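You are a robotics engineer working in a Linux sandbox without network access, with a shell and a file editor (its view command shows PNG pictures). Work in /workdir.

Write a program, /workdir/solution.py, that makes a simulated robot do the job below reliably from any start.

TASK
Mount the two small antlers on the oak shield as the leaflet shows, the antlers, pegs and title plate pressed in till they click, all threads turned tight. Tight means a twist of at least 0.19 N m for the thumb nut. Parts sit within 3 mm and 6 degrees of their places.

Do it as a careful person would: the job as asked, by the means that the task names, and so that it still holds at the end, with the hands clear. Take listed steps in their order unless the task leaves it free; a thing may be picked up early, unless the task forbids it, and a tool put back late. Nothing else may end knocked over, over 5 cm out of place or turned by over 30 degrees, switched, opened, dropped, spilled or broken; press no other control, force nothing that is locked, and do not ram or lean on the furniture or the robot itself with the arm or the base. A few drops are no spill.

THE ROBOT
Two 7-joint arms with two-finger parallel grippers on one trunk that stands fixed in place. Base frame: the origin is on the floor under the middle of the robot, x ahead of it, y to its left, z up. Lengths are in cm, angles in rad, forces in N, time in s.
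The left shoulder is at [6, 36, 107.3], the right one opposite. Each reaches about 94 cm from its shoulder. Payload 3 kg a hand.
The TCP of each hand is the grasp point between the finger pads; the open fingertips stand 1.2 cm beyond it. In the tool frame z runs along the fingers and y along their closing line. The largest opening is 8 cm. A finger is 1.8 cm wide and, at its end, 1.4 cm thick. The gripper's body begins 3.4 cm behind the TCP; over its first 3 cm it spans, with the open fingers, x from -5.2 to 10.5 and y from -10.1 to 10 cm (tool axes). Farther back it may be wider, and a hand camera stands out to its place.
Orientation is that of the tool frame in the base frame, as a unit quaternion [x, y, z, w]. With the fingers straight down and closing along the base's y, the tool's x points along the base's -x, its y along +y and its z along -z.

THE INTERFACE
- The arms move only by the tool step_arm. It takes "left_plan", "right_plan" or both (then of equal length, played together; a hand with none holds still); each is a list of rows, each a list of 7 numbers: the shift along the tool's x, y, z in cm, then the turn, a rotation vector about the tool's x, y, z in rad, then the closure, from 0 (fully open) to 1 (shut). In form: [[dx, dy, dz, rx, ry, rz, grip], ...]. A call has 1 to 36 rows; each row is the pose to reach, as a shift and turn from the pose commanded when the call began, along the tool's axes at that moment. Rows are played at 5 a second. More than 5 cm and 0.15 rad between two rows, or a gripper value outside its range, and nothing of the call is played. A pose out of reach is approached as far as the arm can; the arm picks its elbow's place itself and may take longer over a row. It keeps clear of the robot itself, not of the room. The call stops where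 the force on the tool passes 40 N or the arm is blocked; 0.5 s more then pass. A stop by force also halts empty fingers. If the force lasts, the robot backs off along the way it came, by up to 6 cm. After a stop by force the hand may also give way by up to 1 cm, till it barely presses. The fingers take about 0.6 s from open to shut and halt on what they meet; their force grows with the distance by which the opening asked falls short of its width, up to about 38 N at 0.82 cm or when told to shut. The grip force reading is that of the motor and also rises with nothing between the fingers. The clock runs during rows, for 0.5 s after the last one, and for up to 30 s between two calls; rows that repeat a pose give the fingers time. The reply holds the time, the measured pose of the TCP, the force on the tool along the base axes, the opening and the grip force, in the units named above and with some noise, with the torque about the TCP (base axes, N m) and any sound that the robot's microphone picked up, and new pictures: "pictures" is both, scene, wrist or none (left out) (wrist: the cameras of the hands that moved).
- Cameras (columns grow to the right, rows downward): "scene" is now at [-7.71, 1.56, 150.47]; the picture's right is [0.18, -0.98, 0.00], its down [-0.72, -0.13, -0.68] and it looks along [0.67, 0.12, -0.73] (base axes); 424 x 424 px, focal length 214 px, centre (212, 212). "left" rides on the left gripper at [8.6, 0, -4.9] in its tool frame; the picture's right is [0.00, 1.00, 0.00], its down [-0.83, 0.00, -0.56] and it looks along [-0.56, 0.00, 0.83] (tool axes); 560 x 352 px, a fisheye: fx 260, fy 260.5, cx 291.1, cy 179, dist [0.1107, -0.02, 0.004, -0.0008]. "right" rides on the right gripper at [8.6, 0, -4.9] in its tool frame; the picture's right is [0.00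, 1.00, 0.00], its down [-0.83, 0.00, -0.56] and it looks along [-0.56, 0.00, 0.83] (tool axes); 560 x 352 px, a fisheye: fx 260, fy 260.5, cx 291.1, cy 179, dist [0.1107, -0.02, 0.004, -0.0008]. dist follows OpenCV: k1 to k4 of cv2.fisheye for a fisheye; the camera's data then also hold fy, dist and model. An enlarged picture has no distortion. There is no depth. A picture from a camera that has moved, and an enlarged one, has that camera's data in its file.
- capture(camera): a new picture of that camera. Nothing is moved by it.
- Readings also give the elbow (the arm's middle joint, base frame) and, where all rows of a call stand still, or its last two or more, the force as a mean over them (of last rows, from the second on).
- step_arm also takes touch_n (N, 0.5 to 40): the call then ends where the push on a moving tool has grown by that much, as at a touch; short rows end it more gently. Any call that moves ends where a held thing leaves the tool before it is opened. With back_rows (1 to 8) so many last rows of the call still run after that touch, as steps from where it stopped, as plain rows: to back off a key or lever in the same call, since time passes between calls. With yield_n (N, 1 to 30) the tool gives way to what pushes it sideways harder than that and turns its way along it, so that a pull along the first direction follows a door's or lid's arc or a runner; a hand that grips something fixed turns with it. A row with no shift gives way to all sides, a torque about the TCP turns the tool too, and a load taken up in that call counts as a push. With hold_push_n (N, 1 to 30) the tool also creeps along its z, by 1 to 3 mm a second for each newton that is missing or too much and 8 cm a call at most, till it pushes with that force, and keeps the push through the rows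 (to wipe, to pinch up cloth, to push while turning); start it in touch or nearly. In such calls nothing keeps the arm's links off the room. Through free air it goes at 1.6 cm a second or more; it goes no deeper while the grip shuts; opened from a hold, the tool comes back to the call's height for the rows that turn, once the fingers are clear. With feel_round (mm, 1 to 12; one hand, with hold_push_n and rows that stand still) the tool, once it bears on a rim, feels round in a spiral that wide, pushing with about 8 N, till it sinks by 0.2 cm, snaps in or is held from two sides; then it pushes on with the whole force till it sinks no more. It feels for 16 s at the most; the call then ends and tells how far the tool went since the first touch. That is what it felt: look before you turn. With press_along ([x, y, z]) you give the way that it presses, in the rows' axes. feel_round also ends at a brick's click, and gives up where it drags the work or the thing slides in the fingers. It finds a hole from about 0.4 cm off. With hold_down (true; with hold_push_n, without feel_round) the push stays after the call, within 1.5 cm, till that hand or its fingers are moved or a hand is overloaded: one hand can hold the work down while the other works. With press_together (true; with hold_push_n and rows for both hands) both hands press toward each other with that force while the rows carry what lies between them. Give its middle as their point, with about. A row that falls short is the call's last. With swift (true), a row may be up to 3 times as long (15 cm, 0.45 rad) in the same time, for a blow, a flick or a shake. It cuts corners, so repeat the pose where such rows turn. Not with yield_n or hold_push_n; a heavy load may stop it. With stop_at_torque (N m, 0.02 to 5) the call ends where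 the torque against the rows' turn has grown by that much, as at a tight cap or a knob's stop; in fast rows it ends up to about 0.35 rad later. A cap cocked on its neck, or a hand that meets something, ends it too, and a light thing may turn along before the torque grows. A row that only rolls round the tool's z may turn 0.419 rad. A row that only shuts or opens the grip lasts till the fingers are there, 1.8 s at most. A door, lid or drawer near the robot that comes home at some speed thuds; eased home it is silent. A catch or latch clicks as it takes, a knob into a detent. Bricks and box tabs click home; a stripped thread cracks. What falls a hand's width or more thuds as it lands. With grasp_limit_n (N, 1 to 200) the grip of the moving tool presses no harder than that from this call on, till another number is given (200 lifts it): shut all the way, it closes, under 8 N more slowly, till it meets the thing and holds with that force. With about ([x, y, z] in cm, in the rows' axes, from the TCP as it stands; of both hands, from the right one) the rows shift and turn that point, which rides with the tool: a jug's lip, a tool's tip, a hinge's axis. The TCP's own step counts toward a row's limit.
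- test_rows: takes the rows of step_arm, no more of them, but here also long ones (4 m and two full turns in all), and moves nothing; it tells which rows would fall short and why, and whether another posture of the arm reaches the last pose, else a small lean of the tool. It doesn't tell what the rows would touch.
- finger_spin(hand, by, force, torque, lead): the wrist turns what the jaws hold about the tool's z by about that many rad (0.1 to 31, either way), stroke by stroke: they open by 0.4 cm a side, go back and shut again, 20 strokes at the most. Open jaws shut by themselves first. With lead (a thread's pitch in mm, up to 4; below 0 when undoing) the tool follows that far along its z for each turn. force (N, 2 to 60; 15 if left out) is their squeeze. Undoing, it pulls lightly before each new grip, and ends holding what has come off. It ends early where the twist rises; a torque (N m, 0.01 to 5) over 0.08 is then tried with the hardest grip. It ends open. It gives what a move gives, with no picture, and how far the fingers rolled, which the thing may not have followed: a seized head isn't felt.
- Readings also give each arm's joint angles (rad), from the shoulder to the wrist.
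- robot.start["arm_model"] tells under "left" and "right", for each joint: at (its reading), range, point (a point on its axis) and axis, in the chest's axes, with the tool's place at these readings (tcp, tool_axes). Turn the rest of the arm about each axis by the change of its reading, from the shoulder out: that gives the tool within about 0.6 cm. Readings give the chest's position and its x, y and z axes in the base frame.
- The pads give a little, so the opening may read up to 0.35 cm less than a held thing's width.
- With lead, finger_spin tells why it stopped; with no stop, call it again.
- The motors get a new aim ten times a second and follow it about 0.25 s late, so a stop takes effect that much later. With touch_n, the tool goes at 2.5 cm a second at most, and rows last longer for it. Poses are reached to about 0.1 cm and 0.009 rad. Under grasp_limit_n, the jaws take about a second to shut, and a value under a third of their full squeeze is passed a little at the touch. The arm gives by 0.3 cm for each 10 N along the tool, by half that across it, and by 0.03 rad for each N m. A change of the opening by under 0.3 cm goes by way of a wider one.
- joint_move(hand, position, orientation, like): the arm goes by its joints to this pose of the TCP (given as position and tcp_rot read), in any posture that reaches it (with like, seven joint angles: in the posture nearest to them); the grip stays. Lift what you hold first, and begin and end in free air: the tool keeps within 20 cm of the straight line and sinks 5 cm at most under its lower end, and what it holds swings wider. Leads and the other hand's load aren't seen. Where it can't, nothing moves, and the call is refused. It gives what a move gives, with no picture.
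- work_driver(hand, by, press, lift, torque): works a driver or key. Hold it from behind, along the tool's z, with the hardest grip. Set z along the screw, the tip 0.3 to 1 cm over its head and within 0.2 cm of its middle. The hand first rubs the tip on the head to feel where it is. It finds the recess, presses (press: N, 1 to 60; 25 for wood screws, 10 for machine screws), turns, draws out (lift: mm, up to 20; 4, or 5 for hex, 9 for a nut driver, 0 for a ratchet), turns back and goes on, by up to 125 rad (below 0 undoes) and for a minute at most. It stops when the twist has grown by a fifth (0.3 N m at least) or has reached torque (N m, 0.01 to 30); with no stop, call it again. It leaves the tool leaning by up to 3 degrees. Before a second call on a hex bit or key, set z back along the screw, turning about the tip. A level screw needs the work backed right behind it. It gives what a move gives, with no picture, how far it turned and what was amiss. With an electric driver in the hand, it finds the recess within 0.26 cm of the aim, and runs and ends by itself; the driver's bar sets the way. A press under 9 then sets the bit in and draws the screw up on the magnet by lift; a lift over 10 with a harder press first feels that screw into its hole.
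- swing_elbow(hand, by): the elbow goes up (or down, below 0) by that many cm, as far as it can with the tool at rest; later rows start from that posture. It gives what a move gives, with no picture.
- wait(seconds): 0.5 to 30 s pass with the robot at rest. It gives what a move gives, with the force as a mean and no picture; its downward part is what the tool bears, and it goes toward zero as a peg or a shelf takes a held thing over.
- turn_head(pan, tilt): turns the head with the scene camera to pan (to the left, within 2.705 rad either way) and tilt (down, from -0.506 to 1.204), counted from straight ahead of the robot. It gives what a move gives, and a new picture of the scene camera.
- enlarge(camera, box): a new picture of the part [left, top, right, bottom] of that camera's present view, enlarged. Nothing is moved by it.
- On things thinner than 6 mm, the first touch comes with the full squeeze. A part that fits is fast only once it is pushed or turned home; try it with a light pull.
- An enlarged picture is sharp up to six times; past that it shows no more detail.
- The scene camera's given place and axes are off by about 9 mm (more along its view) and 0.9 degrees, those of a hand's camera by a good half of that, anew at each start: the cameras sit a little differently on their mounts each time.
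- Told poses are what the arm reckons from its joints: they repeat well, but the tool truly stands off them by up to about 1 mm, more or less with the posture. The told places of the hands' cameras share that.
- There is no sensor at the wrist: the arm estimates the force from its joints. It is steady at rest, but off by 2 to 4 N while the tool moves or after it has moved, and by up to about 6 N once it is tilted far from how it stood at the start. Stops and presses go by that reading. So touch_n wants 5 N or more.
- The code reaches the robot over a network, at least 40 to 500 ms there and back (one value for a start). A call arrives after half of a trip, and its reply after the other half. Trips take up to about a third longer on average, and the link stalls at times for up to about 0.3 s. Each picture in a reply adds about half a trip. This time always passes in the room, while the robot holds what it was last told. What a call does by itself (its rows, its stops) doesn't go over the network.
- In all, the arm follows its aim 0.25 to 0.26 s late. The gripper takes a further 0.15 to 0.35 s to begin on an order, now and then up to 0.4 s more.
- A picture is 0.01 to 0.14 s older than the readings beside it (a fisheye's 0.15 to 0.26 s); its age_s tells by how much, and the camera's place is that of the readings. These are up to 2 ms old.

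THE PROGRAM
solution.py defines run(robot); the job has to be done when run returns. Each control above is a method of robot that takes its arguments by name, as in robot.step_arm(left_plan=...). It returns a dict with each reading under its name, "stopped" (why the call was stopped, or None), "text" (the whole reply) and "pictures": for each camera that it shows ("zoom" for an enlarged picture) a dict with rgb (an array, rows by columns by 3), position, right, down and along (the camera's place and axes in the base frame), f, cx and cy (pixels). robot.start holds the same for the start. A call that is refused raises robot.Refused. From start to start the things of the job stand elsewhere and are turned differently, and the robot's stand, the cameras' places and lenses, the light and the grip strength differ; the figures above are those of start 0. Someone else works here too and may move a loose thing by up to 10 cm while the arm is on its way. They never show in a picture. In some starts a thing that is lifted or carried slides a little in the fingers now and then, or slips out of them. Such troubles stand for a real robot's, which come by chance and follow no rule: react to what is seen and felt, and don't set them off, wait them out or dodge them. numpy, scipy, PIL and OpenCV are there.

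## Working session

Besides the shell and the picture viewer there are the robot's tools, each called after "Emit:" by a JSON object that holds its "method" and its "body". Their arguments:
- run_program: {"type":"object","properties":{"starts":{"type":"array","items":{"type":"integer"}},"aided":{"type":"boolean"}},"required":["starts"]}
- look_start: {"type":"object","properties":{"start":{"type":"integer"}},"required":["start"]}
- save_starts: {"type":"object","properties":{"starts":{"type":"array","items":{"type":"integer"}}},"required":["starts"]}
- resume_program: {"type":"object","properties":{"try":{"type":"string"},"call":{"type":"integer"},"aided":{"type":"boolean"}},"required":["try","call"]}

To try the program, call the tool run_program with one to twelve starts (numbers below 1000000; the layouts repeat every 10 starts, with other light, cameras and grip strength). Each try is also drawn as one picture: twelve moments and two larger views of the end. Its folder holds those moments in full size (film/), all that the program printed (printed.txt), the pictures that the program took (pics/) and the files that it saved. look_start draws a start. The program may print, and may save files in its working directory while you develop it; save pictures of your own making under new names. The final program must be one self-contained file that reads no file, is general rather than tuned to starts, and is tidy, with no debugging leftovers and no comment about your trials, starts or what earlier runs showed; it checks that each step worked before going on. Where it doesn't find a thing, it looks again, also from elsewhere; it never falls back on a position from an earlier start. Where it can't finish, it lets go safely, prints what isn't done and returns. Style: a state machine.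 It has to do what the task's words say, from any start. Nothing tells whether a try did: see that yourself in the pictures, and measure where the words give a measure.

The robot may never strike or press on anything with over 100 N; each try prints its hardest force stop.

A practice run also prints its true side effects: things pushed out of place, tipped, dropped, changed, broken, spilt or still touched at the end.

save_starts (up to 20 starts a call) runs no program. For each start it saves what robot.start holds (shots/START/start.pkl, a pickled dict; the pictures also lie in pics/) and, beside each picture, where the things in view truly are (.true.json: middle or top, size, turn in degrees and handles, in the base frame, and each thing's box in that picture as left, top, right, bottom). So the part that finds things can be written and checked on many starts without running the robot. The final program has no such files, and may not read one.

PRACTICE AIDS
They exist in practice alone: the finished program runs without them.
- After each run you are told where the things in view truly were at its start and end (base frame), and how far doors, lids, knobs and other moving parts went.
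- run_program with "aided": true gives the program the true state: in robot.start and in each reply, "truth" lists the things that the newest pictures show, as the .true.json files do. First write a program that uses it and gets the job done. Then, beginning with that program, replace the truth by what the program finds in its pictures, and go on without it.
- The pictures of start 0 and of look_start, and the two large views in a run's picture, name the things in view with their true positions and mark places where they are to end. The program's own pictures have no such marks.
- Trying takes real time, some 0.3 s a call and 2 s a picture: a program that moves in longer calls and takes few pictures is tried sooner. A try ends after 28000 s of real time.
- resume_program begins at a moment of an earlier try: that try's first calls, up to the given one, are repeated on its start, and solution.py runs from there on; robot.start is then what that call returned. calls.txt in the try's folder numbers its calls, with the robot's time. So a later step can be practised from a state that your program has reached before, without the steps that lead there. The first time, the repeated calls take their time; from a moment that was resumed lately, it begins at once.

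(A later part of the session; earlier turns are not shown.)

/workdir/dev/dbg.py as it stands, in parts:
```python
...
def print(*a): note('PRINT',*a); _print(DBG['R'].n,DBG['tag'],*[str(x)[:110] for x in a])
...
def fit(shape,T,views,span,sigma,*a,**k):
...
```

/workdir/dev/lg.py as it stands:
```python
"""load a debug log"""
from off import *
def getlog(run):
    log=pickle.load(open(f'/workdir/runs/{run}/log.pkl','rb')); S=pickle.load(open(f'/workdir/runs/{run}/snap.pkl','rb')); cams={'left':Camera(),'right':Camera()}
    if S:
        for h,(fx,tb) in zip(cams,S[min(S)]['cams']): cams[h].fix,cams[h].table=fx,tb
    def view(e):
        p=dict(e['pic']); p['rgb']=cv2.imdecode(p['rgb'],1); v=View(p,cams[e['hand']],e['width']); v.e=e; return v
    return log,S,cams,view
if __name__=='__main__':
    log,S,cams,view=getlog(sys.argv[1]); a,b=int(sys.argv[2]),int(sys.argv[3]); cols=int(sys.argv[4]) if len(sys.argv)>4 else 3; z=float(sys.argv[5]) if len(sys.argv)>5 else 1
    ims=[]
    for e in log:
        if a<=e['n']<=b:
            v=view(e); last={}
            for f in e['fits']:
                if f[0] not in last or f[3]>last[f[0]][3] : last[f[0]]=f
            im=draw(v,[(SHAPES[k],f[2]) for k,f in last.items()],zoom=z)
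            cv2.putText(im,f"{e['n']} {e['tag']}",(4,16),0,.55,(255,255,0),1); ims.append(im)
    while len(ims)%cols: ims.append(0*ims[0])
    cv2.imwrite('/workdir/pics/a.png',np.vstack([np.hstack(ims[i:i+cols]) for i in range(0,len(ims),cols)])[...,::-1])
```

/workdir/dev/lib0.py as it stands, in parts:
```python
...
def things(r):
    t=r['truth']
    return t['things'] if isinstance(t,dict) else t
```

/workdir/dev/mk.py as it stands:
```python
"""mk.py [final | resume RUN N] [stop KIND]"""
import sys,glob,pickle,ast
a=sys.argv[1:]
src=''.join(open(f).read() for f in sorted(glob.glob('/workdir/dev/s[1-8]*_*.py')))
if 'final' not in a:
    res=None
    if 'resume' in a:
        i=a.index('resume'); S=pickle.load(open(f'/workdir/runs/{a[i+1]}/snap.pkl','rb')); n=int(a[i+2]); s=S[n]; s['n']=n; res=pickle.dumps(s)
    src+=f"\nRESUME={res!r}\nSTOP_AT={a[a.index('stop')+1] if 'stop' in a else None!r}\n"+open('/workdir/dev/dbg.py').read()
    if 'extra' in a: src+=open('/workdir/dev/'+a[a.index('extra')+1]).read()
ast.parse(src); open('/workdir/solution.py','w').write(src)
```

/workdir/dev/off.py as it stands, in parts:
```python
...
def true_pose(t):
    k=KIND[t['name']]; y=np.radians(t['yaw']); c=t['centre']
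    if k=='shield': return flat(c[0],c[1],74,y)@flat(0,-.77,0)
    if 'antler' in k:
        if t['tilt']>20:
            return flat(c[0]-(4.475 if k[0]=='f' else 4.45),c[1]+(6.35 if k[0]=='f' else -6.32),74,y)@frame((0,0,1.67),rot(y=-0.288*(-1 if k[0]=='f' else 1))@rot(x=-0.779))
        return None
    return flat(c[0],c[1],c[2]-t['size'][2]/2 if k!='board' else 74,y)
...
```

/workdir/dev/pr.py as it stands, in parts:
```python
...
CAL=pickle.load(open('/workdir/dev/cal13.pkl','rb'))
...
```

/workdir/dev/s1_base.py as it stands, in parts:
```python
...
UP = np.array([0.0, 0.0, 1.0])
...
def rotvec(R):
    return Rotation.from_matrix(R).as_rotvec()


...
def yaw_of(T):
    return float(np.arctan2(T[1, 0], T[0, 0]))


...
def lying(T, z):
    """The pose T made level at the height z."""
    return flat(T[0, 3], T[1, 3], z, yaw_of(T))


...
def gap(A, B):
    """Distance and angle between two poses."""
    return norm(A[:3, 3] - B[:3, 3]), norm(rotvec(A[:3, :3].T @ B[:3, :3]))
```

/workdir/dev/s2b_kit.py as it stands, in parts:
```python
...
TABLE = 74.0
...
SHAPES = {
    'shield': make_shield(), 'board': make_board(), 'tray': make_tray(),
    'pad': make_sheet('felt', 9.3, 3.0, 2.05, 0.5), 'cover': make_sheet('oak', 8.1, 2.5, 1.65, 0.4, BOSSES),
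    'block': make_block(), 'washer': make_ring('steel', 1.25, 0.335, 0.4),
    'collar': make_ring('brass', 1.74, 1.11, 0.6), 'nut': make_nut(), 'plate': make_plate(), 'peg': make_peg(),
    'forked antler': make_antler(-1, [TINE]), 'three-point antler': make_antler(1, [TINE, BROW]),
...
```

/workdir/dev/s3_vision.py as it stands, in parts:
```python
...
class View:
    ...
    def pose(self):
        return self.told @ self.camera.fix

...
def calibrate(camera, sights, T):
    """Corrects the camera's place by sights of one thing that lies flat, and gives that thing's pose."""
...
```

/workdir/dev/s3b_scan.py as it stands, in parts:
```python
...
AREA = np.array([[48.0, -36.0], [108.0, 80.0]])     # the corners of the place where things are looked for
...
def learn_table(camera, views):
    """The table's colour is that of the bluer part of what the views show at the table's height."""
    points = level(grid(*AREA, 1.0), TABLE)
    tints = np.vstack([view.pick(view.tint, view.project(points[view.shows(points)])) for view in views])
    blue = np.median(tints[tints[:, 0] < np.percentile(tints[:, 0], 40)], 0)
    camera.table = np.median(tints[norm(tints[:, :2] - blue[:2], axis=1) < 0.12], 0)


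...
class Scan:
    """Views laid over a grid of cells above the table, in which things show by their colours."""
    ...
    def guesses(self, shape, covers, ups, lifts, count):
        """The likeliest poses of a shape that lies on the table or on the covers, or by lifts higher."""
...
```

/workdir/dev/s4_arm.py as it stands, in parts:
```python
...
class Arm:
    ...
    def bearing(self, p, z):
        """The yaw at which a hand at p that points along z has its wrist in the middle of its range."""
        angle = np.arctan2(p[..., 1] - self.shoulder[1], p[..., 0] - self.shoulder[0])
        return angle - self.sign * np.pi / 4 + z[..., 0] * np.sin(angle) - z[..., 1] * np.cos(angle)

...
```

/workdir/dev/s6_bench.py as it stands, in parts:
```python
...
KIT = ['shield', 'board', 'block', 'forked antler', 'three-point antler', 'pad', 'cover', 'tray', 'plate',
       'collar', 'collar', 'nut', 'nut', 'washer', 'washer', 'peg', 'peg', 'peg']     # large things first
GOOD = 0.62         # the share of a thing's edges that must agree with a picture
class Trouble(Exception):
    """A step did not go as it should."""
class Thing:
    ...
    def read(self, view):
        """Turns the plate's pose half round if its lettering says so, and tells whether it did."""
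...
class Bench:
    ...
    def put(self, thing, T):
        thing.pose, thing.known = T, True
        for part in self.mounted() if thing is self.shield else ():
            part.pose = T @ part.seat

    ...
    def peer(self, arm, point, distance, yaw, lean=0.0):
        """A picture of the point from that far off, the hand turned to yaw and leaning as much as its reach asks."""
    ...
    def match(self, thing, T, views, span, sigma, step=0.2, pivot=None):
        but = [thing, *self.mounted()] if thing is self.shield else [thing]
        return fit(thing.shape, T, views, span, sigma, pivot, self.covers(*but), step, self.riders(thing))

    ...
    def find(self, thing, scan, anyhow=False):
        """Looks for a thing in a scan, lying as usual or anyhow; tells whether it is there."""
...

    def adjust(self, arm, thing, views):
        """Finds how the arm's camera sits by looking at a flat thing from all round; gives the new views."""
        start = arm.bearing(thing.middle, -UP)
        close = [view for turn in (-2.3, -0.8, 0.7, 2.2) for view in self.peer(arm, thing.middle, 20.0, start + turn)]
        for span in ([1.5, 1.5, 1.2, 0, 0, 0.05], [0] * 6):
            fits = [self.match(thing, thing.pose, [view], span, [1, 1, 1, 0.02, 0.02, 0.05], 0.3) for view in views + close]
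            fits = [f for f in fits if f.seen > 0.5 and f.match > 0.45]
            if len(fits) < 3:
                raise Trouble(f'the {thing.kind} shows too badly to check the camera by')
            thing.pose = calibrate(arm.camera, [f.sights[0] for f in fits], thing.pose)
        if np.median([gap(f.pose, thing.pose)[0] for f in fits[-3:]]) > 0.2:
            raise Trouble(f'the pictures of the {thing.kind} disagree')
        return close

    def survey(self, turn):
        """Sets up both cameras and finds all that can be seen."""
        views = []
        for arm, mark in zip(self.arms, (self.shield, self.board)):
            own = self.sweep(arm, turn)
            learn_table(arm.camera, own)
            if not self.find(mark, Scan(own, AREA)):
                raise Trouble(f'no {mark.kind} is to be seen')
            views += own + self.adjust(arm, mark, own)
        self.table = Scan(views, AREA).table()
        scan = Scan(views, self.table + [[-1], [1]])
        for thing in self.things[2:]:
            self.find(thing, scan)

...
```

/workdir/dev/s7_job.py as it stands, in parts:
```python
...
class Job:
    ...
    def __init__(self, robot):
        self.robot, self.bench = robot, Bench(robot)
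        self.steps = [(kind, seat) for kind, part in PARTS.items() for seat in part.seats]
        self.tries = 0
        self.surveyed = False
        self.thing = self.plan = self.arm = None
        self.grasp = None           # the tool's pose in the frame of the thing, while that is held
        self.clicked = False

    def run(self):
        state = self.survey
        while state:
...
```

View /workdir/pics/a.png

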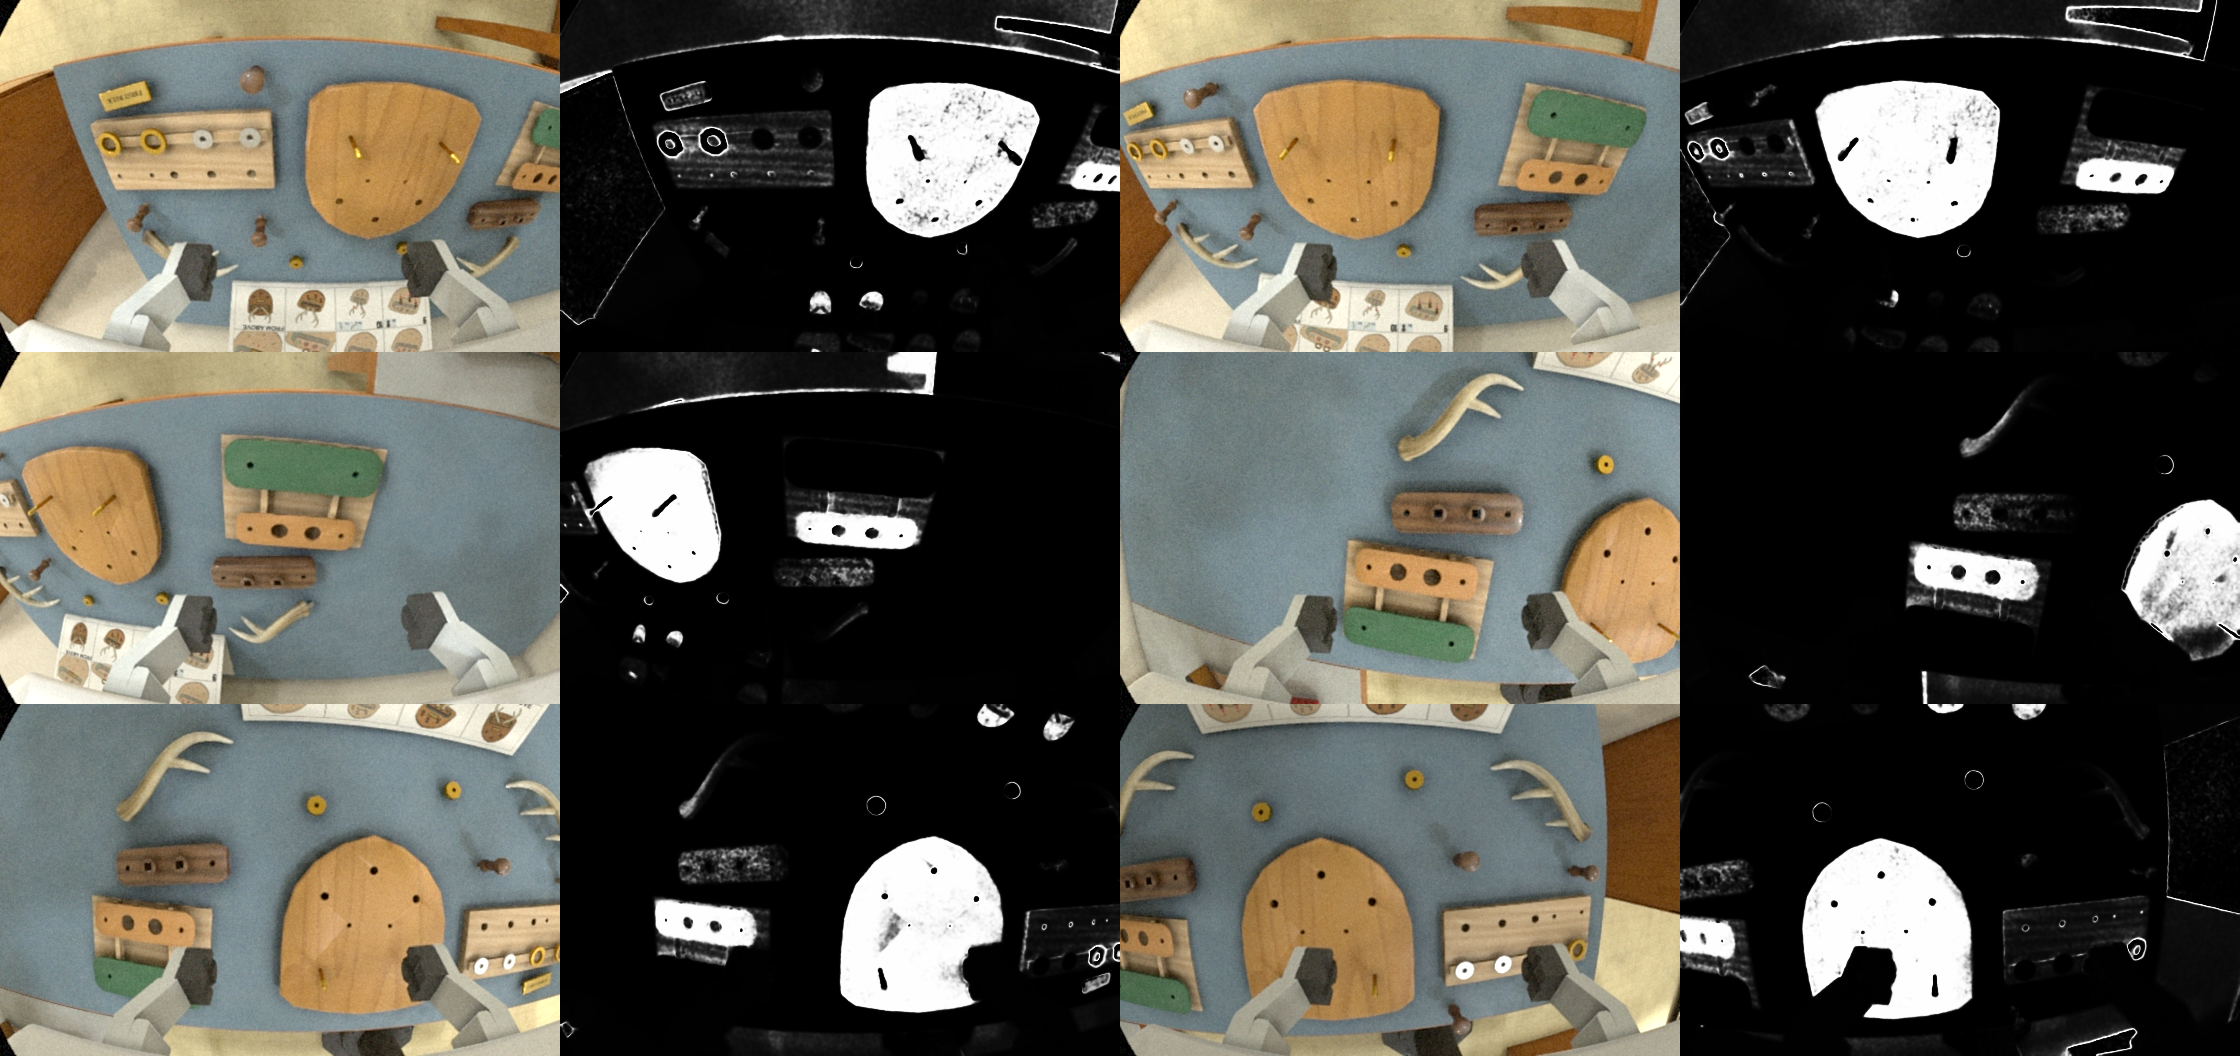

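```bash
cd /workdir/dev && cat > u2.py <<'E'
from lg import *
log,S,cams,view=getlog('016_start20')
V=[view(e) for e in log[:12]]
T=true_pose([t for t in log[0]['truth'] if t['name']=='oak shield'][0])
fs=[]
for v in V:
    f=fit(SHAPES['shield'],T,[v],[2,2,2,0,0,.05],[1,1,1,.02,.02,.05],step=.3); fs.append(f)
    print(v.e['n'],v.e['pic'].get('age_s'),v.tool[:3,3],round(f.match,2),round(f.seen,2),f.pose[:3,3]-T[:3,3],np.degrees(rotvec(f.pose[:3,:3]@T[:3,:3].T)))
T2=calibrate(cams['left'],[f.sights[0] for f in fs],T); print(cams['left'].fix[:3,3],np.degrees(rotvec(cams['left'].fix[:3,:3])),T2[:3,3]-T[:3,3])
for v in V:
    f=fit(SHAPES['shield'],T,[v],[2,2,2,0,0,.05],[1,1,1,.02,.02,.05],step=.3); fs.append(f)
    print(v.e['n'],round(f.match,2),round(f.seen,2),f.pose[:3,3]-T[:3,3],np.degrees(rotvec(f.pose[:3,:3]@T[:3,:3].T)))
E
python3 u2.py; python3 -c "
from pr import *
for s in CAL:
    print(s,[ (CAL[s][h][:3,3].round(2),np.degrees(rotvec(CAL[s][h][:3,:3])).round(2)) for h in ('left','right')])"
```

```text
3 0.222 [59.325 14.117 98.811] 0.91 1.0 [-0.537  0.82  -0.871] [ 0.257 -0.183  0.028]
5 0.221 [59.404 36.132 98.698] 0.89 1.0 [-0.481  0.986 -1.053] [-0.045 -0.464  0.026]
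7 0.202 [59.187 58.076 98.864] 0.86 1.0 [-0.106  0.843 -1.195] [ 0.199  0.341 -0.252]
10 0.195 [75.702 54.402 99.179] 0.9 0.68 [ 0.804 -0.735 -0.887] [ 0.161 -0.16  -0.234]
12 0.21 [75.109 36.041 99.341] 0.97 0.83 [ 0.858 -0.763 -0.806] [ 0.1   -0.203 -0.202]
14 0.225 [75.763 17.792 99.096] 1.0 0.83 [ 0.74  -0.945 -0.795] [-0.367 -0.124  0.079]
17 0.195 [60.825  8.44  98.782] 0.84 1.0 [-0.984  0.513 -1.034] [-0.278  0.652  0.268]
19 0.2 [60.772 30.433 98.837] 0.94 1.0 [-0.669  0.607 -1.06 ] [-0.279 -0.079 -0.196]
21 0.205 [60.703 52.54  98.888] 0.94 0.83 [-0.451  0.584 -1.133] [ 0.142  0.356 -0.108]
24 0.211 [74.403 59.461 99.199] 0.68 0.49 [ 1.145 -0.381 -0.712] [ 0.251  0.153 -0.601]
26 0.226 [73.943 41.171 98.75 ] 0.89 0.95 [ 1.189 -0.495 -0.625] [ 0.042 -0.068 -0.041]
28 0.208 [74.817 22.705 97.714] 0.98 0.94 [ 1.055 -0.597 -0.66 ] [-0.009 -0.214  0.026]
[-0.603  0.682 -0.684] [-0.365 -0.372  0.197] [-0.005  0.073  0.   ]
3 0.9 1.0 [-0.056 -0.004  0.133] [ 0.084 -0.486 -0.276]
5 0.9 1.0 [-0.166  0.153  0.052] [-0.219 -0.757 -0.334]
7 0.86 1.0 [ 0.073  0.013 -0.01 ] [ 0.042  0.03  -0.618]
10 0.98 0.5 [-0.156 -0.084 -0.185] [ 0.155  0.068 -0.372]
12 1.0 0.83 [-0.025  0.079 -0.079] [ 0.304  0.174 -0.425]
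14 1.0 0.82 [ 0.022  0.039 -0.023] [-0.109  0.103 -0.209]
17 0.9 0.95 [-0.261 -0.227 -0.039] [ 1.15  -0.386 -0.142]
19 0.92 1.0 [0.006 0.052 0.009] [-0.281 -0.418 -0.544]
21 0.94 0.83 [ 0.076  0.03  -0.06 ] [ 0.148  0.003 -0.473]
24 0.93 0.43 [-0.134 -0.046 -0.173] [ 0.26   0.316 -0.478]
26 0.9 0.96 [-0.016  0.078 -0.04 ] [ 0.162  0.254 -0.31 ]
28 0.99 0.89 [ 0.031  0.1   -0.047] [ 0.183  0.103 -0.332]
10 [(array([ 0.18, -0.18, -0.34]), array([ 0.3 , -0.62, -0.97])), (array([0.08, 0.1 , 1.23]), array([ 0.36,  0.1 , -0.3 ]))]
11 [(array([-0.3 ,  0.25, -0.17]), array([ 0.33, -0.11, -0.03])), (array([0.  , 0.24, 1.06]), array([ 0.15,  0.32, -0.47]))]
12 [(array([-0.48,  0.26, -0.07]), array([ 0.37, -0.02,  0.15])), (array([-0.44, -0.49, -0.56]), array([-0.  ,  0.24, -0.28]))]
13 [(array([-0.1 ,  0.11, -1.01]), array([ 0.31, -0.17, -0.41])), (array([ 0.26, -0.14, -0.77]), array([ 0.2 , -0.24, -0.01]))]
14 [(array([-0.02,  0.96,  0.02]), array([-0.2 , -0.22, -0.07])), (array([-0.13,  0.32,  0.21]), array([-0.04, -0.18,  0.22]))]
15 [(array([-0.21,  0.37, -0.45]), array([-0.24,  0.69, -0.25])), (array([-0.12,  0.28, -0.55]), array([ 0.33, -0.15,  0.47]))]
16 [(array([ 0.06, -0.26, -0.7 ]), array([ 0.21, -0.74,  0.23])), (array([-0.62, -0.22, -1.51]), array([ 0.64, -0.46, -0.13]))]
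17 [(array([ 0.36, -0.02, -0.24]), array([ 0.27,  0.08, -0.19])), (array([ 0.2 , -0.29,  0.64]), array([ 0.1 , -0.05,  0.04]))]
18 [(array([ 0.28,  0.15, -0.51]), array([ 0.07, -0.04, -0.03])), (array([-0.3 ,  0.37,  1.2 ]), array([ 0.28, -0.3 , -0.36]))]
19 [(array([0.54, 0.02, 0.38]), array([-0.17, -0.18,  0.01])), (array([ 0.04,  0.01, -0.05]), array([0.29, 0.17, 0.44]))]
```

```bash
cd /workdir/dev && python3 - <<'E'
s=open('s6_bench.py').read()
old=s[s.index('    def adjust(self'):s.index('    def survey(self')]
new='''    def sight(self, thing, views):
        """Finds a large flat thing in the view that shows it best; views disagree till their camera is checked."""
        fits = [self.match(thing, T, [view], [1.0, 1.0, 1.2, 0, 0, 0.1], [1, 1, 1, 0.02, 0.02, 0.2], 0.3)
                for view in views for _, T in Scan([view], AREA).guesses(thing.shape, (), [UP], (0,), 3)]
        fits = [f for f in fits if f.seen > 0.6 and f.match > GOOD]
        if not fits:
            raise Trouble(f'no {thing.kind} is to be seen')
        self.put(thing, lying(max(fits, key=lambda f: f.match + 0.3 * f.seen).pose, TABLE))

    def adjust(self, arm, thing, views):
        """Finds how the arm's camera sits by looking at a flat thing from all round; gives the new views."""
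        start = arm.bearing(thing.middle, -UP)
        close = [view for turn in (-2.3, -0.8, 0.7, 2.2) for view in self.peer(arm, thing.middle, 20.0, start + turn)]
        for span in ([3.0, 3.0, 2.0, 0, 0, 0.05], [1.0, 1.0, 0.5, 0, 0, 0], [0] * 6):
            fits = [self.match(thing, thing.pose, [view], span, [1, 1, 1, 0.02, 0.02, 0.05], 0.3) for view in views + close]
            fits = [f for f in fits if f.seen > 0.5 and f.match > 0.5]
            if len(fits) < 4:
                raise Trouble(f'the {thing.kind} shows too badly to check the camera by')
            thing.pose = calibrate(arm.camera, [f.sights[0] for f in fits], thing.pose)
        if np.median([gap(f.pose, thing.pose)[0] for f in fits[-3:]]) > 0.2:
            raise Trouble(f'the pictures of the {thing.kind} disagree')
        return close

'''
s=s.replace(old,new)
s=s.replace('''            if not self.find(mark, Scan(own, AREA)):
                raise Trouble(f'no {mark.kind} is to be seen')
''','''            self.sight(mark, own)
''')
open('s6_bench.py','w').write(s)
s=open('s7_job.py').read()
s=s.replace("        self.clicked = False\n\n    def run","        self.clicked = False\n        self.loyalty = 0.0\n\n    def run")
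open('s7_job.py','w').write(s)
E
cat > u3.py <<'E'
from lg import *
import time
log,S,cams,view=getlog('016_start20')
class B(Bench):
    def __init__(s): s.things=[Thing(k) for k in KIT]; s.shield,s.board=s.things[:2]; s.table=AREA
for k in range(0,18,6):
    V=[view(e) for e in log[k:k+6]]; b=B(); learn_table(cams['left'],V)
    for th in (b.shield,b.board):
        t=time.time(); b.sight(th,V); print(th.kind,th.pose[:3,3],np.degrees(yaw_of(th.pose)),time.time()-t)
print([ (t['name'],t['centre'],t['yaw']) for t in log[0]['truth'] if t['name'] in('oak shield','drilled parts board')])
E
python3 u3.py; python3 mk.py
```

```text
shield [70.309 27.381 74.   ] 87.9373421961681 2.110513210296631
board [66.719 -0.556 74.   ] -89.12326786515666 3.0214834213256836
shield [71.926 25.976 74.   ] 88.01690835261903 2.1464126110076904
board [66.232 -0.929 74.   ] -88.78961228730509 2.930363416671753
shield [72.077 26.336 74.   ] 88.09997973312196 1.9069080352783203
board [68.397 -1.652 74.   ] -88.99760440623122 2.7291808128356934
[('oak shield', [70.1, 26.6, 77.5], 88.0)]
```

Emit:
{"method": "run_program", "body": {"starts": [20], "aided": true}}

```text
start 20: the program ran to its end; ended at 1221 s after 481 calls; force stops 0; side effects: none; picture: runs/017_start20/film.png
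truly, at the start (base frame, cm): oak shield middle [70.1, 26.6, 77.5], turned 88.0 degrees; backing pad middle [61.8, 58.7, 75.8], turned -95.0 degrees; walnut block middle [78.9, 53.0, 75.7], turned -88.0 degrees; leather cover middle [70.7, 57.9, 75.8], turned -95.0 degrees; thick washer middle [64.1, 8.4, 76.5], turned -179.0 degrees; thick washer middle [64.2, 2.6, 76.5], turned -179.0 degrees; brass collar middle [64.3, -4.1, 76.6], turned -179.0 degrees; brass collar middle [64.4, -10.9, 76.6], turned -179.0 degrees; thumb nut middle [86.4, 33.6, 74.8], turned 99.0 degrees; thumb nut middle [89.4, 14.2, 74.8], turned -11.0 degrees; forked antler middle [91.3, 53.3, 74.9], turned -172.0 degrees; three-point antler middle [87.3, -5.3, 74.8], turned -8.0 degrees; title plate middle [58.5, -7.2, 74.8], turned -83.0 degrees; hanging peg middle [79.0, 8.7, 76.9], turned -63.0 degrees; hanging peg middle [56.9, 9.5, 76.9], turned -14.0 degrees; hanging peg middle [76.8, -10.3, 76.9], turned -6.0 degrees
truly, at the end (base frame, cm): oak shield middle [73.0, 36.3, 77.5], turned 132.0 degrees; backing pad middle [68.9, 32.5, 76.2], turned -48.0 degrees; walnut block middle [69.0, 32.6, 78.2], turned -48.0 degrees; leather cover middle [68.9, 32.6, 79.1], turned -48.0 degrees; thick washer middle [64.7, 37.1, 79.5], turned -125.0 degrees; thick washer middle [73.1, 27.9, 79.5], turned -122.0 degrees; brass collar middle [70.5, 31.0, 79.6], turned -118.0 degrees; brass collar middle [67.5, 34.2, 79.6], turned -94.0 degrees; thumb nut middle [73.2, 28.0, 80.5], turned 113.0 degrees; thumb nut middle [64.8, 37.1, 80.5], turned 123.0 degrees; forked antler middle [91.3, 53.3, 74.9], turned -172.0 degrees; three-point antler middle [87.3, -5.3, 74.8], turned -8.0 degrees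; title plate middle [73.6, 36.8, 75.7], turned 132.0 degrees; hanging peg middle [80.7, 34.7, 77.7], turned -51.0 degrees; hanging peg middle [76.3, 34.9, 77.2], turned -1.0 degrees; hanging peg middle [72.3, 43.9, 77.7], turned 25.0 degrees
52 pad.insert insert: stopped in row 18 (left hand): the held thing left the tool; the commanded pose is now the measured on
254 collar.check check: the collar does not sit right
321 plate.insert insert: the shield is not where it was
387 peg.insert insert: the peg is not in the hand as it was
411 peg.insert insert: the shield is not where it was
480 peg.choose choose: no hand can bring the peg to its place
480 peg.choose choose: no hand can bring the peg to its place
480 peg.choose choose: no hand can bring the peg to its place
480 peg.choose choose: no hand can bring the peg to its place
480 peg.choose choose: no hand can bring the peg to its place
480 peg.choose choose: no hand can bring the peg to its place
480 peg.choose choose: no hand can bring the peg to its place
480 peg.choose choose: no hand can bring the peg to its place
480 peg.choose choose: no hand can bring the peg to its place
480 peg.finish not mounted: peg, forked antler, three-point antler
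real 1762 pics 160
```

```bash
cd /workdir/runs/017_start20 && wc trace.txt && grep -v multi trace.txt | cut -c1-260 | head -150
```

```text
  749 11974 63635 trace.txt
   0 == pad.survey tries 0 t 0.0
  41 == pad.choose tries 0 t None
  41    plan left 0.9 w 6.0 at [61.76 58.67 75.63] G [0.09 0.   1.25] [-0.09  0.   -1.  ] spot None 0.1 s
  41 == pad.pick tries 0 t None
  45       fit pad m1.00 s0.95 d [ 0.09 -0.03  0.  ] [ 0.  -0.1 -0. ] err [ 0.05 -0.06  0.08] tilt 0.3/0
  45       fit block m0.97 s1.00 d [ 0.12 -0.02  0.01] [ 0.2 -0.3  0. ] err [0.1  0.   0.12] tilt 0.3/0
  45       fit cover m0.97 s1.00 d [0.08 0.01 0.04] [-0.  -0.5 -0.1] err [0.08 0.01 0.08] tilt 0.6/0
  46     l {'touch_n': 8} [61.76 59.01 80.35] w 7.1 F [0.2 0.  1.1] Tz 0.01 
  47     l {'touch_n': 8} [61.88 59.04 80.39] w 7.1 F [ 0.9 -0.2  0. ] Tz 0.0 
  48       fit pad m0.94 s0.95 d [-0.02  0.07 -0.  ] [-0.2  0.  -0.1] err [0.03 0.01 0.08] tilt 0.2/0
  49     l {'touch_n': 8} [61.85 58.77 76.9 ] w 7.1 F [ 0.9 -0.5  0.6] Tz 0.03 
  50       fit pad m0.97 s0.94 d [ 0.03 -0.04 -0.01] [-0.   0.1  0. ] err [ 0.06 -0.03  0.07] tilt 0.1/0
  51     l {'grasp_limit_n': 12} [61.84 58.77 76.91] w 5.93 F [ 0.9 -0.5  1.5] Tz 0.05 
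  51 == pad.insert tries 0 t 108.6
  52     l {} [64.64 26.88 83.61] w 4.75 F [ 1.6 -2.5 -1.1] Tz -0.16 stopped in row 18 (left hand): the held thing left the tool; cp is now the measured one
  52 PRINT insert: stopped in row 18 (left hand): the held thing left the tool; the commanded pose is now the measured one
  52 == pad.recover tries 1 t 112.9
  53     l {'grasp_limit_n': 200.0} [64.65 26.91 83.64] w 5.75 F [ 0.7 -1.5  1.4] Tz -0.05 
  54 == pad.choose tries 1 t 116.5
  61    plan left 1.0 w 6.0 at [64.74 26.88 80.15] G [0.09 0.   1.25] [-0.09  0.   -1.  ] spot None 12.2 s
  61 == pad.pick tries 1 t None
  63       fit pad m0.99 s0.82 d [ 0.15 -0.05 -0.01] [-0.2  0.1 -0.1] err [ 0.06  0.   -0.02] tilt 17.0/19
  64     l {'touch_n': 8} [66.16 26.58 84.7 ] w 7.1 F [ 1.3 -1.   0.5] Tz 0.2 
  65       fit pad m0.93 s0.81 d [-0.01 -0.02 -0.01] [-0.2  0.2  0.2] err [ 0.05 -0.01 -0.03] tilt 17.1/19
  66     l {'touch_n': 8} [65.2  26.76 81.39] w 7.1 F [-0.3 -1.2 -0.5] Tz 0.01 
  67       fit pad m0.84 s0.78 d [ 0.01 -0.06  0.02] [0.3 0.3 0. ] err [ 0.05 -0.07 -0.01] tilt 17.5/19
  68     l {'grasp_limit_n': 12} [65.2  26.77 81.38] w 5.94 F [-0.3 -0.8 -0.1] Tz 0.03 
  68 == pad.insert tries 1 t 144.4
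  70       fit pad m0.92 s0.88 d [ 0.05 -0.08  0.03] [ 0.   0.6 -0.2] err [ 0.09 -0.01 -0.01] tilt 0.7/2
  70       fit shield m0.97 s0.43 d [ 0.05 -0.07 -0.01] [0.1 0.1 0.1] err [ 0.14 -0.03 -0.01] tilt 0.1/0
  73     l {'touch_n': 6} [64.59 26.96 81.3 ] w 5.94 F [ 1.3 -1.3  0.2] Tz -0.01 
  74       fit pad m0.81 s0.88 d [ 0.01 -0.02 -0.  ] [0.3 0.9 0. ] err [ 0.07 -0.03  0.03] tilt 0.7/1
  74       fit shield m0.95 s0.39 d [-0.01  0.03  0.03] [ 0.1  0.1 -0.1] err [0.12 0.01 0.03] tilt 0.1/0
  75     l {'touch_n': 6} [64.57 26.94 77.36] w 5.94 F [ 0.7 -0.2 -0.3] Tz 0.03 
  76       fit pad m0.76 s0.88 d [0.01 0.05 0.03] [-0.2  0.1 -0. ] err [0.06 0.1  0.02] tilt 0.7/1
  76       fit pad m0.78 s0.88 d [0.02 0.05 0.04] [-0.2  0.5 -0. ] err [0.06 0.1  0.03] tilt 1.1/1
  76       fit shield m0.94 s0.39 d [ 0.04 -0.04  0.03] [ 0.1  0.  -0.1] err [ 0.16 -0.02  0.03] tilt 0.1/0
  76 == pad.release tries 1 t None
  77     l {'grasp_limit_n': 200.0} [64.57 26.94 77.35] w 6.73 F [-0.5  0.3 -0.8] Tz 0.07 
  78 == pad.check tries 1 t 159.5
  79       fit shield m0.99 s0.83 d [-0.03  0.05 -0.02] [ 0.1  0.1 -0.1] err [ 0.13  0.04 -0.02] tilt 0.1/0
  79       fit pad m1.00 s0.53 d [-0.02 -0.02 -0.03] [-0.   0.1  0.2] err [0.06 0.16 0.02] tilt 0.1/0
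  79       fit pad m1.00 s0.53 d [-0.02 -0.01 -2.43] [0.4 1.  0.3] err [0.06 0.17 0.12] tilt 1.1/0
  79 == pad.done tries 1 t None
  79 == block.choose tries 0 t None
  79    plan left 1.0 w 5.0 at [78.87 53.02 74.04] G [0.   0.   2.45] [ 0.  0. -1.] spot None 0.1 s
  79 == block.pick tries 0 t None
  81       fit block m0.97 s1.00 d [-0.01  0.05 -0.01] [ 0.3  0.1 -0.2] err [-0.04  0.08  0.1 ] tilt 0.4/0
  81       fit forked antler m0.85 s1.00 d [-0.02  0.02 -0.05] [0.2 0.5 0.3] 
  81       fit cover m0.96 s0.71 d [ 0.04  0.04 -0.03] [ 0.2 -0.2 -0.4] err [0.05 0.05 0.01] tilt 0.5/0
  82     l {'touch_n': 8} [78.98 53.04 80.04] w 6.14 F [-0.4 -1.5  0.2] Tz -0.01 
  83     l {'touch_n': 8} [78.9  53.04 80.02] w 6.14 F [ 0.2 -1.4  0. ] Tz 0.1 
  84       fit block m0.94 s1.00 d [ 0.1  -0.04  0.  ] [-0.1  0.1  0.1] err [0.06 0.03 0.1 ] tilt 0.4/0
  85     l {'touch_n': 8} [78.94 53.04 76.44] w 6.14 F [ 1.3  0.7 -0.4] Tz 0.08 
  86       fit block m0.91 s0.97 d [-0.    0.01  0.  ] [-0.2  0.1 -0.1] err [0.06 0.04 0.11] tilt 0.4/0
  87     l {'grasp_limit_n': 35} [78.93 53.04 76.44] w 4.97 F [2.6 0.3 0.8] Tz -0.01 
  87 == block.insert tries 0 t 170.8
  89       fit block m0.89 s0.94 d [ 0.05 -0.07  0.01] [-0.3  0.2 -0.1] err [ 0.05 -0.08  0.05] tilt 0.6/0
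  89       fit shield m0.98 s0.47 d [-0.02 -0.07 -0.  ] [0.  0.  0.3] err [ 0.11 -0.03 -0.  ] tilt 0.1/0
  92     l {'touch_n': 6} [64.66 26.8  82.52] w 4.97 F [ 0.2 -0.2 -1.4] Tz 0.15 
  93       fit block m0.91 s0.94 d [ 0.02 -0.02  0.01] [ 0.  0. -0.] err [ 0.03 -0.08  0.06] tilt 0.2/0
  93       fit shield m0.95 s0.47 d [ 0.02 -0.01  0.01] [0.1 0.1 0. ] err [ 0.13 -0.03  0.01] tilt 0.1/0
  94     l {'touch_n': 6} [64.63 26.79 78.96] w 4.97 F [-0.5 -1.2  0.1] Tz 0.04 
  95       fit block m0.80 s0.94 d [0.01 0.1  0.07] [ 0.1 -0.1  0.2] err [0.01 0.01 0.07] tilt 0.2/0
  95       fit block m0.84 s0.94 d [0.01 0.12 0.09] [-0.  -0.1  0.1] err [0.01 0.02 0.09] tilt 0.1/0
  95       fit shield m0.87 s0.40 d [0.   0.02 0.03] [ 0.2  0.  -0.3] err [ 0.13 -0.01  0.03] tilt 0.2/0
  95 == block.release tries 0 t None
  96     l {'grasp_limit_n': 200.0} [64.63 26.79 78.97] w 5.66 F [0.7 0.5 0.3] Tz -0.01 
  97 == block.check tries 0 t 187.2
  98       fit shield m1.00 s0.71 d [-0.03  0.01 -0.02] [0.1 0.1 0.1] err [ 0.1   0.01 -0.02] tilt 0.1/0
  98       fit block m0.99 s0.66 d [ 0.04 -0.01  0.05] [0.6 0.5 0.3] err [-0.01  0.02  0.12] tilt 0.8/0
  98       fit block m0.99 s0.66 d [ 0.04  0.01 -2.15] [0.6 0.2 0.3] err [-0.01  0.04  0.17] tilt 0.7/0
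  98 == block.done tries 0 t None
  98 == cover.choose tries 0 t None
  98    plan left 0.4 w 5.0 at [70.71 57.91 75.64] G [0.  0.  1.2] [ 0.  0. -1.] spot None 0.1 s
  98 == cover.pick tries 0 t None
 100       fit cover m0.95 s1.00 d [0.1  0.03 0.  ] [-0.2 -0.  -0. ] err [0.11 0.04 0.04] tilt 0.2/0
 100       fit forked antler m0.76 s0.98 d [ 0.11  0.02 -0.01] [0.  0.2 0.2] 
 101     l {'touch_n': 8} [70.8  57.82 80.27] w 6.06 F [-0.2 -0.8  1.6] Tz 0.02 
 102     l {'touch_n': 8} [70.78 57.93 80.35] w 6.06 F [ 1.4 -0.2  1.7] Tz 0.02 
 103       fit cover m0.95 s1.00 d [-0.01 -0.03 -0.  ] [ 0.  -0.1 -0. ] err [0.11 0.01 0.04] tilt 0.3/0
 104     l {'touch_n': 8} [70.81 58.   76.89] w 6.06 F [ 1.2  0.8 -0.4] Tz -0.02 
 105     l {'touch_n': 8} [70.83 57.88 76.76] w 6.06 F [0.6 0.5 0.5] Tz 0.0 
 106     l {'touch_n': 8} [70.84 57.89 76.9 ] w 6.06 F [-0.6 -1.4  0.4] Tz 0.08 
 107       fit cover m0.93 s1.00 d [-0.   -0.01 -0.02] [ 0.   0.1 -0. ] err [ 0.1  -0.    0.02] tilt 0.2/0
 108     l {'grasp_limit_n': 12} [70.83 57.89 76.89] w 4.93 F [-0.5 -0.7 -0.2] Tz 0.04 
 108 == cover.insert tries 0 t 200.9
 110       fit cover m0.84 s0.94 d [ 0.07  0.01 -0.07] [ 0.  -0.2 -0.3] err [ 0.08 -0.03  0.02] tilt 0.3/1
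 110       fit shield m0.95 s0.53 d [ 0.01 -0.05  0.  ] [0.1 0.1 0.2] err [ 0.11 -0.03  0.  ] tilt 0.1/0
 113     l {'touch_n': 6} [64.62 26.79 81.43] w 4.93 F [ 2.1 -0.1  0.2] Tz 0.03 
 114       fit cover m0.69 s0.94 d [-0.01 -0.03 -0.  ] [ 0.4  0.2 -0.2] err [ 0.07 -0.02  0.06] tilt 0.7/1
 114       fit cover m0.72 s0.94 d [-0.01 -0.03 -0.  ] [ 0.4  0.7 -0.1] err [ 0.07 -0.03  0.06] tilt 1.0/1
 114       fit shield m0.93 s0.46 d [ 0.02 -0.02  0.01] [0.1 0.  0. ] err [ 0.12 -0.05  0.01] tilt 0.1/0
 115     l {'touch_n': 6} [64.66 26.81 80.21] w 4.93 F [1.2 0.  2.3] Tz 0.01 
 116       fit cover m0.67 s0.94 d [-0.01  0.05 -0.01] [-0.7  0.1  0.1] err [0.1  0.05 0.03] tilt 0.8/1
 116       fit cover m0.66 s0.94 d [-0.02  0.05 -0.01] [-0.8 -0.1  0.1] err [0.1  0.05 0.03] tilt 0.7/1
 116       fit shield m0.94 s0.47 d [ 0.02 -0.01  0.02] [ 0.1  0.1 -0. ] err [ 0.14 -0.06  0.02] tilt 0.2/0
 116 == cover.release tries 0 t None
 117     l {'grasp_limit_n': 200.0} [64.63 26.8  80.12] w 5.73 F [ 0.7 -0.7  0.3] Tz 0.01 
 118 == cover.check tries 0 t 215.7
 119       fit shield m0.99 s0.72 d [ 0.01  0.03 -0.03] [ 0.1  0.2 -0. ] err [ 0.14 -0.02 -0.03] tilt 0.2/0
 119       fit cover m0.91 s0.41 d [ 0.02  0.03 -0.05] [ 0.2  0.  -0.1] err [ 0.1   0.03 -0.05] tilt 0.2/0
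 119       fit cover m0.91 s0.42 d [ 0.02  0.03 -1.03] [ 0.5 -0.1 -0.1] err [0.1  0.03 0.02] tilt 0.5/0
 119 == cover.done tries 0 t None
 119 == washer.choose tries 0 t None
 119    plan left 2.2 w 2.5 at [64.17  2.66 76.32] G [0.  0.  1.2] [ 0.  0. -1.] spot None 1.0 s
 119 == washer.pick tries 0 t None
 121       fit washer m0.99 s0.97 d [0.06 0.01 0.  ] [-0. -0. -0.] err [0.03 0.07 0.02] tilt 0.1/0
 121       fit plate m1.00 s0.96 d [ 0.07 -0.01  0.02] [-0.2  0.2 -0. ] err [0.02 0.06 0.08] tilt 0.3/0
 121       fit collar m0.98 s0.39 d [ 0.04 -0.03  0.  ] [-0.1 -0.   0. ] err [-0.05  0.06  0.01] tilt 0.2/0
 121       fit collar m0.98 s0.97 d [ 0.06 -0.01  0.  ] [-0.1  0.1 -0. ] err [-0.01  0.05  0.  ] tilt 0.3/0
 121       fit washer m1.00 s0.98 d [0.05 0.02 0.  ] [-0. -0.  0.] err [0.05 0.08 0.04] tilt 0.0/0
 121       fit peg m0.94 s0.64 d [ 0.03 -0.01 -0.  ] [-0.3 -0.2 -0. ] err [0.06 0.04 0.01] tilt 0.2/0
 122     l {'touch_n': 8} [64.18  2.74 81.11] w 3.63 F [ 0.6 -1.5 -0.3] Tz -0.01 
 123     l {'touch_n': 8} [64.29  2.69 81.02] w 3.63 F [ 0.6 -0.4  0.7] Tz 0.0 
 124       fit washer m0.98 s0.97 d [ 0.02 -0.07  0.  ] [-0.1 -0.  -0. ] err [ 0.05 -0.    0.03] tilt 0.2/0
 125     l {'touch_n': 8} [64.21  2.6  77.55] w 3.63 F [0.1 0.4 0.8] Tz -0.02 
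 126       fit washer m0.99 s0.97 d [0.   0.03 0.01] [-0.1 -0.  -0. ] err [0.05 0.03 0.03] tilt 0.3/0
 127     l {'grasp_limit_n': 15} [64.2   2.61 77.53] w 2.33 F [ 0.3 -0.5  0. ] Tz -0.03 
 127 == washer.insert tries 0 t 227.6
 129       fit washer m0.85 s0.75 d [ 0.05 -0.01  0.02] [-0.2 -0.1 -0. ] err [ 0.03 -0.1   0.05] tilt 0.1/1
 129       fit shield m0.87 s0.52 d [ 0.01 -0.    0.05] [ 0.2  0.2 -0.1] err [ 0.13 -0.01  0.05] tilt 0.3/0
 132     l {'touch_n': 6} [64.37 20.61 80.68] w 2.26 F [1.8 0.  2.1] Tz 0.05 
 133     l {'hold_push_n': 8.0, 'feel_round': 4.0} [63.42 20.17 80.47] w 2.26 F [10.2 -0.8  9.8] Tz 0.04 the left tool went since the first touch: [-0.95, -0.43, -0.05]
 134       fit washer m0.83 s0.71 d [ 0.06 -0.06  0.02] [-0.9 -0.6  0. ] err [ 0.14 -0.11  0.  ] tilt 1.9/1
 134       fit shield m0.44 s0.43 d [-0.29 -0.17 -0.  ] [0.  0.1 2.4] err [ 0.43  0.44 -0.  ] tilt 0.1/0
 134       fit shield m0.71 s0.43 d [-0.55 -0.63  0.02] [ 0.1  0.2 -2.5] err [ 0.17 -0.03  0.02] tilt 0.2/0
 134 == washer.release tries 0 t None
 135     l {'grasp_limit_n': 200.0} [63.43 20.17 80.48] w 3.16 F [2.5 0.2 1.3] Tz 0.05 
 136 == washer.check tries 0 t 256.3
 137       fit shield m0.85 s0.71 d [-0.07  0.03  0.02] [ 0.1  0.1 -0.1] err [0.09 0.1  0.02] tilt 0.2/0
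 137       fit washer m1.00 s0.66 d [-0.02 -0.02  0.13] [ 0.  -0.2  0. ] err [0.03 0.06 0.13] tilt 0.2/0
 137       fit washer m0.97 s0.77 d [-0.03 -0.01 -0.66] [-0.1  0.1  0. ] err [0.01 0.08 0.19] tilt 0.2/0
 137 == washer.done tries 0 t None
 137 == washer.choose tries 0 t None
 137    plan left 2.2 w 2.5 at [64.11  8.46 76.34] G [0.  0.  1.2] [ 0.  0. -1.] spot None 0.5 s
 137 == washer.pick tries 0 t None
 139       fit washer m0.99 s0.97 d [ 0.07 -0.01  0.  ] [-0. -0. -0.] err [0.08 0.05 0.04] tilt 0.0/0
 139       fit collar m0.97 s0.39 d [ 0.07 -0.02  0.  ] [-0. -0.  0.] err [0.   0.04 0.  ] tilt 0.2/0
 139       fit peg m0.94 s1.00 d [ 0.13 -0.   -0.01] [-0.1 -0.3 -0. ] err [ 0.17 -0.02 -0.02] tilt 0.4/0
 139       fit peg m0.80 s1.00 d [ 0.04 -0.04 -0.  ] [0. 0. 0.] err [0.06 0.01 0.01] tilt 0.1/0
 140     l {'touch_n': 8} [64.26  8.53 81.09] w 3.56 F [ 0.9 -1.3  0.6] Tz 0.01 
 141     l {'touch_n': 8} [64.2   8.39 81.08] w 3.56 F [ 0.4 -0.9  1.9] Tz -0.04 
 142     l {'touch_n': 8} [64.18  8.49 80.98] w 3.56 F [ 0.2 -0.8  2.1] Tz -0.01 
 143       fit washer m0.98 s0.97 d [-0.02 -0.05  0.  ] [-0.1  0.  -0. ] err [ 0.05 -0.    0.04] tilt 0.1/0
 144     l {'touch_n': 8} [64.15  8.39 77.5 ] w 3.56 F [ 1.2 -0.9  0.1] Tz 0.06 
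 145       fit washer m0.96 s0.97 d [ 0.04 -0.04  0.01] [-0.2 -0.1 -0. ] err [ 0.09 -0.04  0.05] tilt 0.3/0
 146     l {'grasp_limit_n': 15} [64.15  8.39 77.51] w 2.31 F [ 0.8 -1.4  0. ] Tz 0.03 
 146 == washer.insert tries 0 t 268.1
 148       fit washer m0.89 s0.71 d [ 0.08 -0.04  0.02] [-0.7 -0.5  0. ] err [ 0.08 -0.1   0.05] tilt 1.0/0
```

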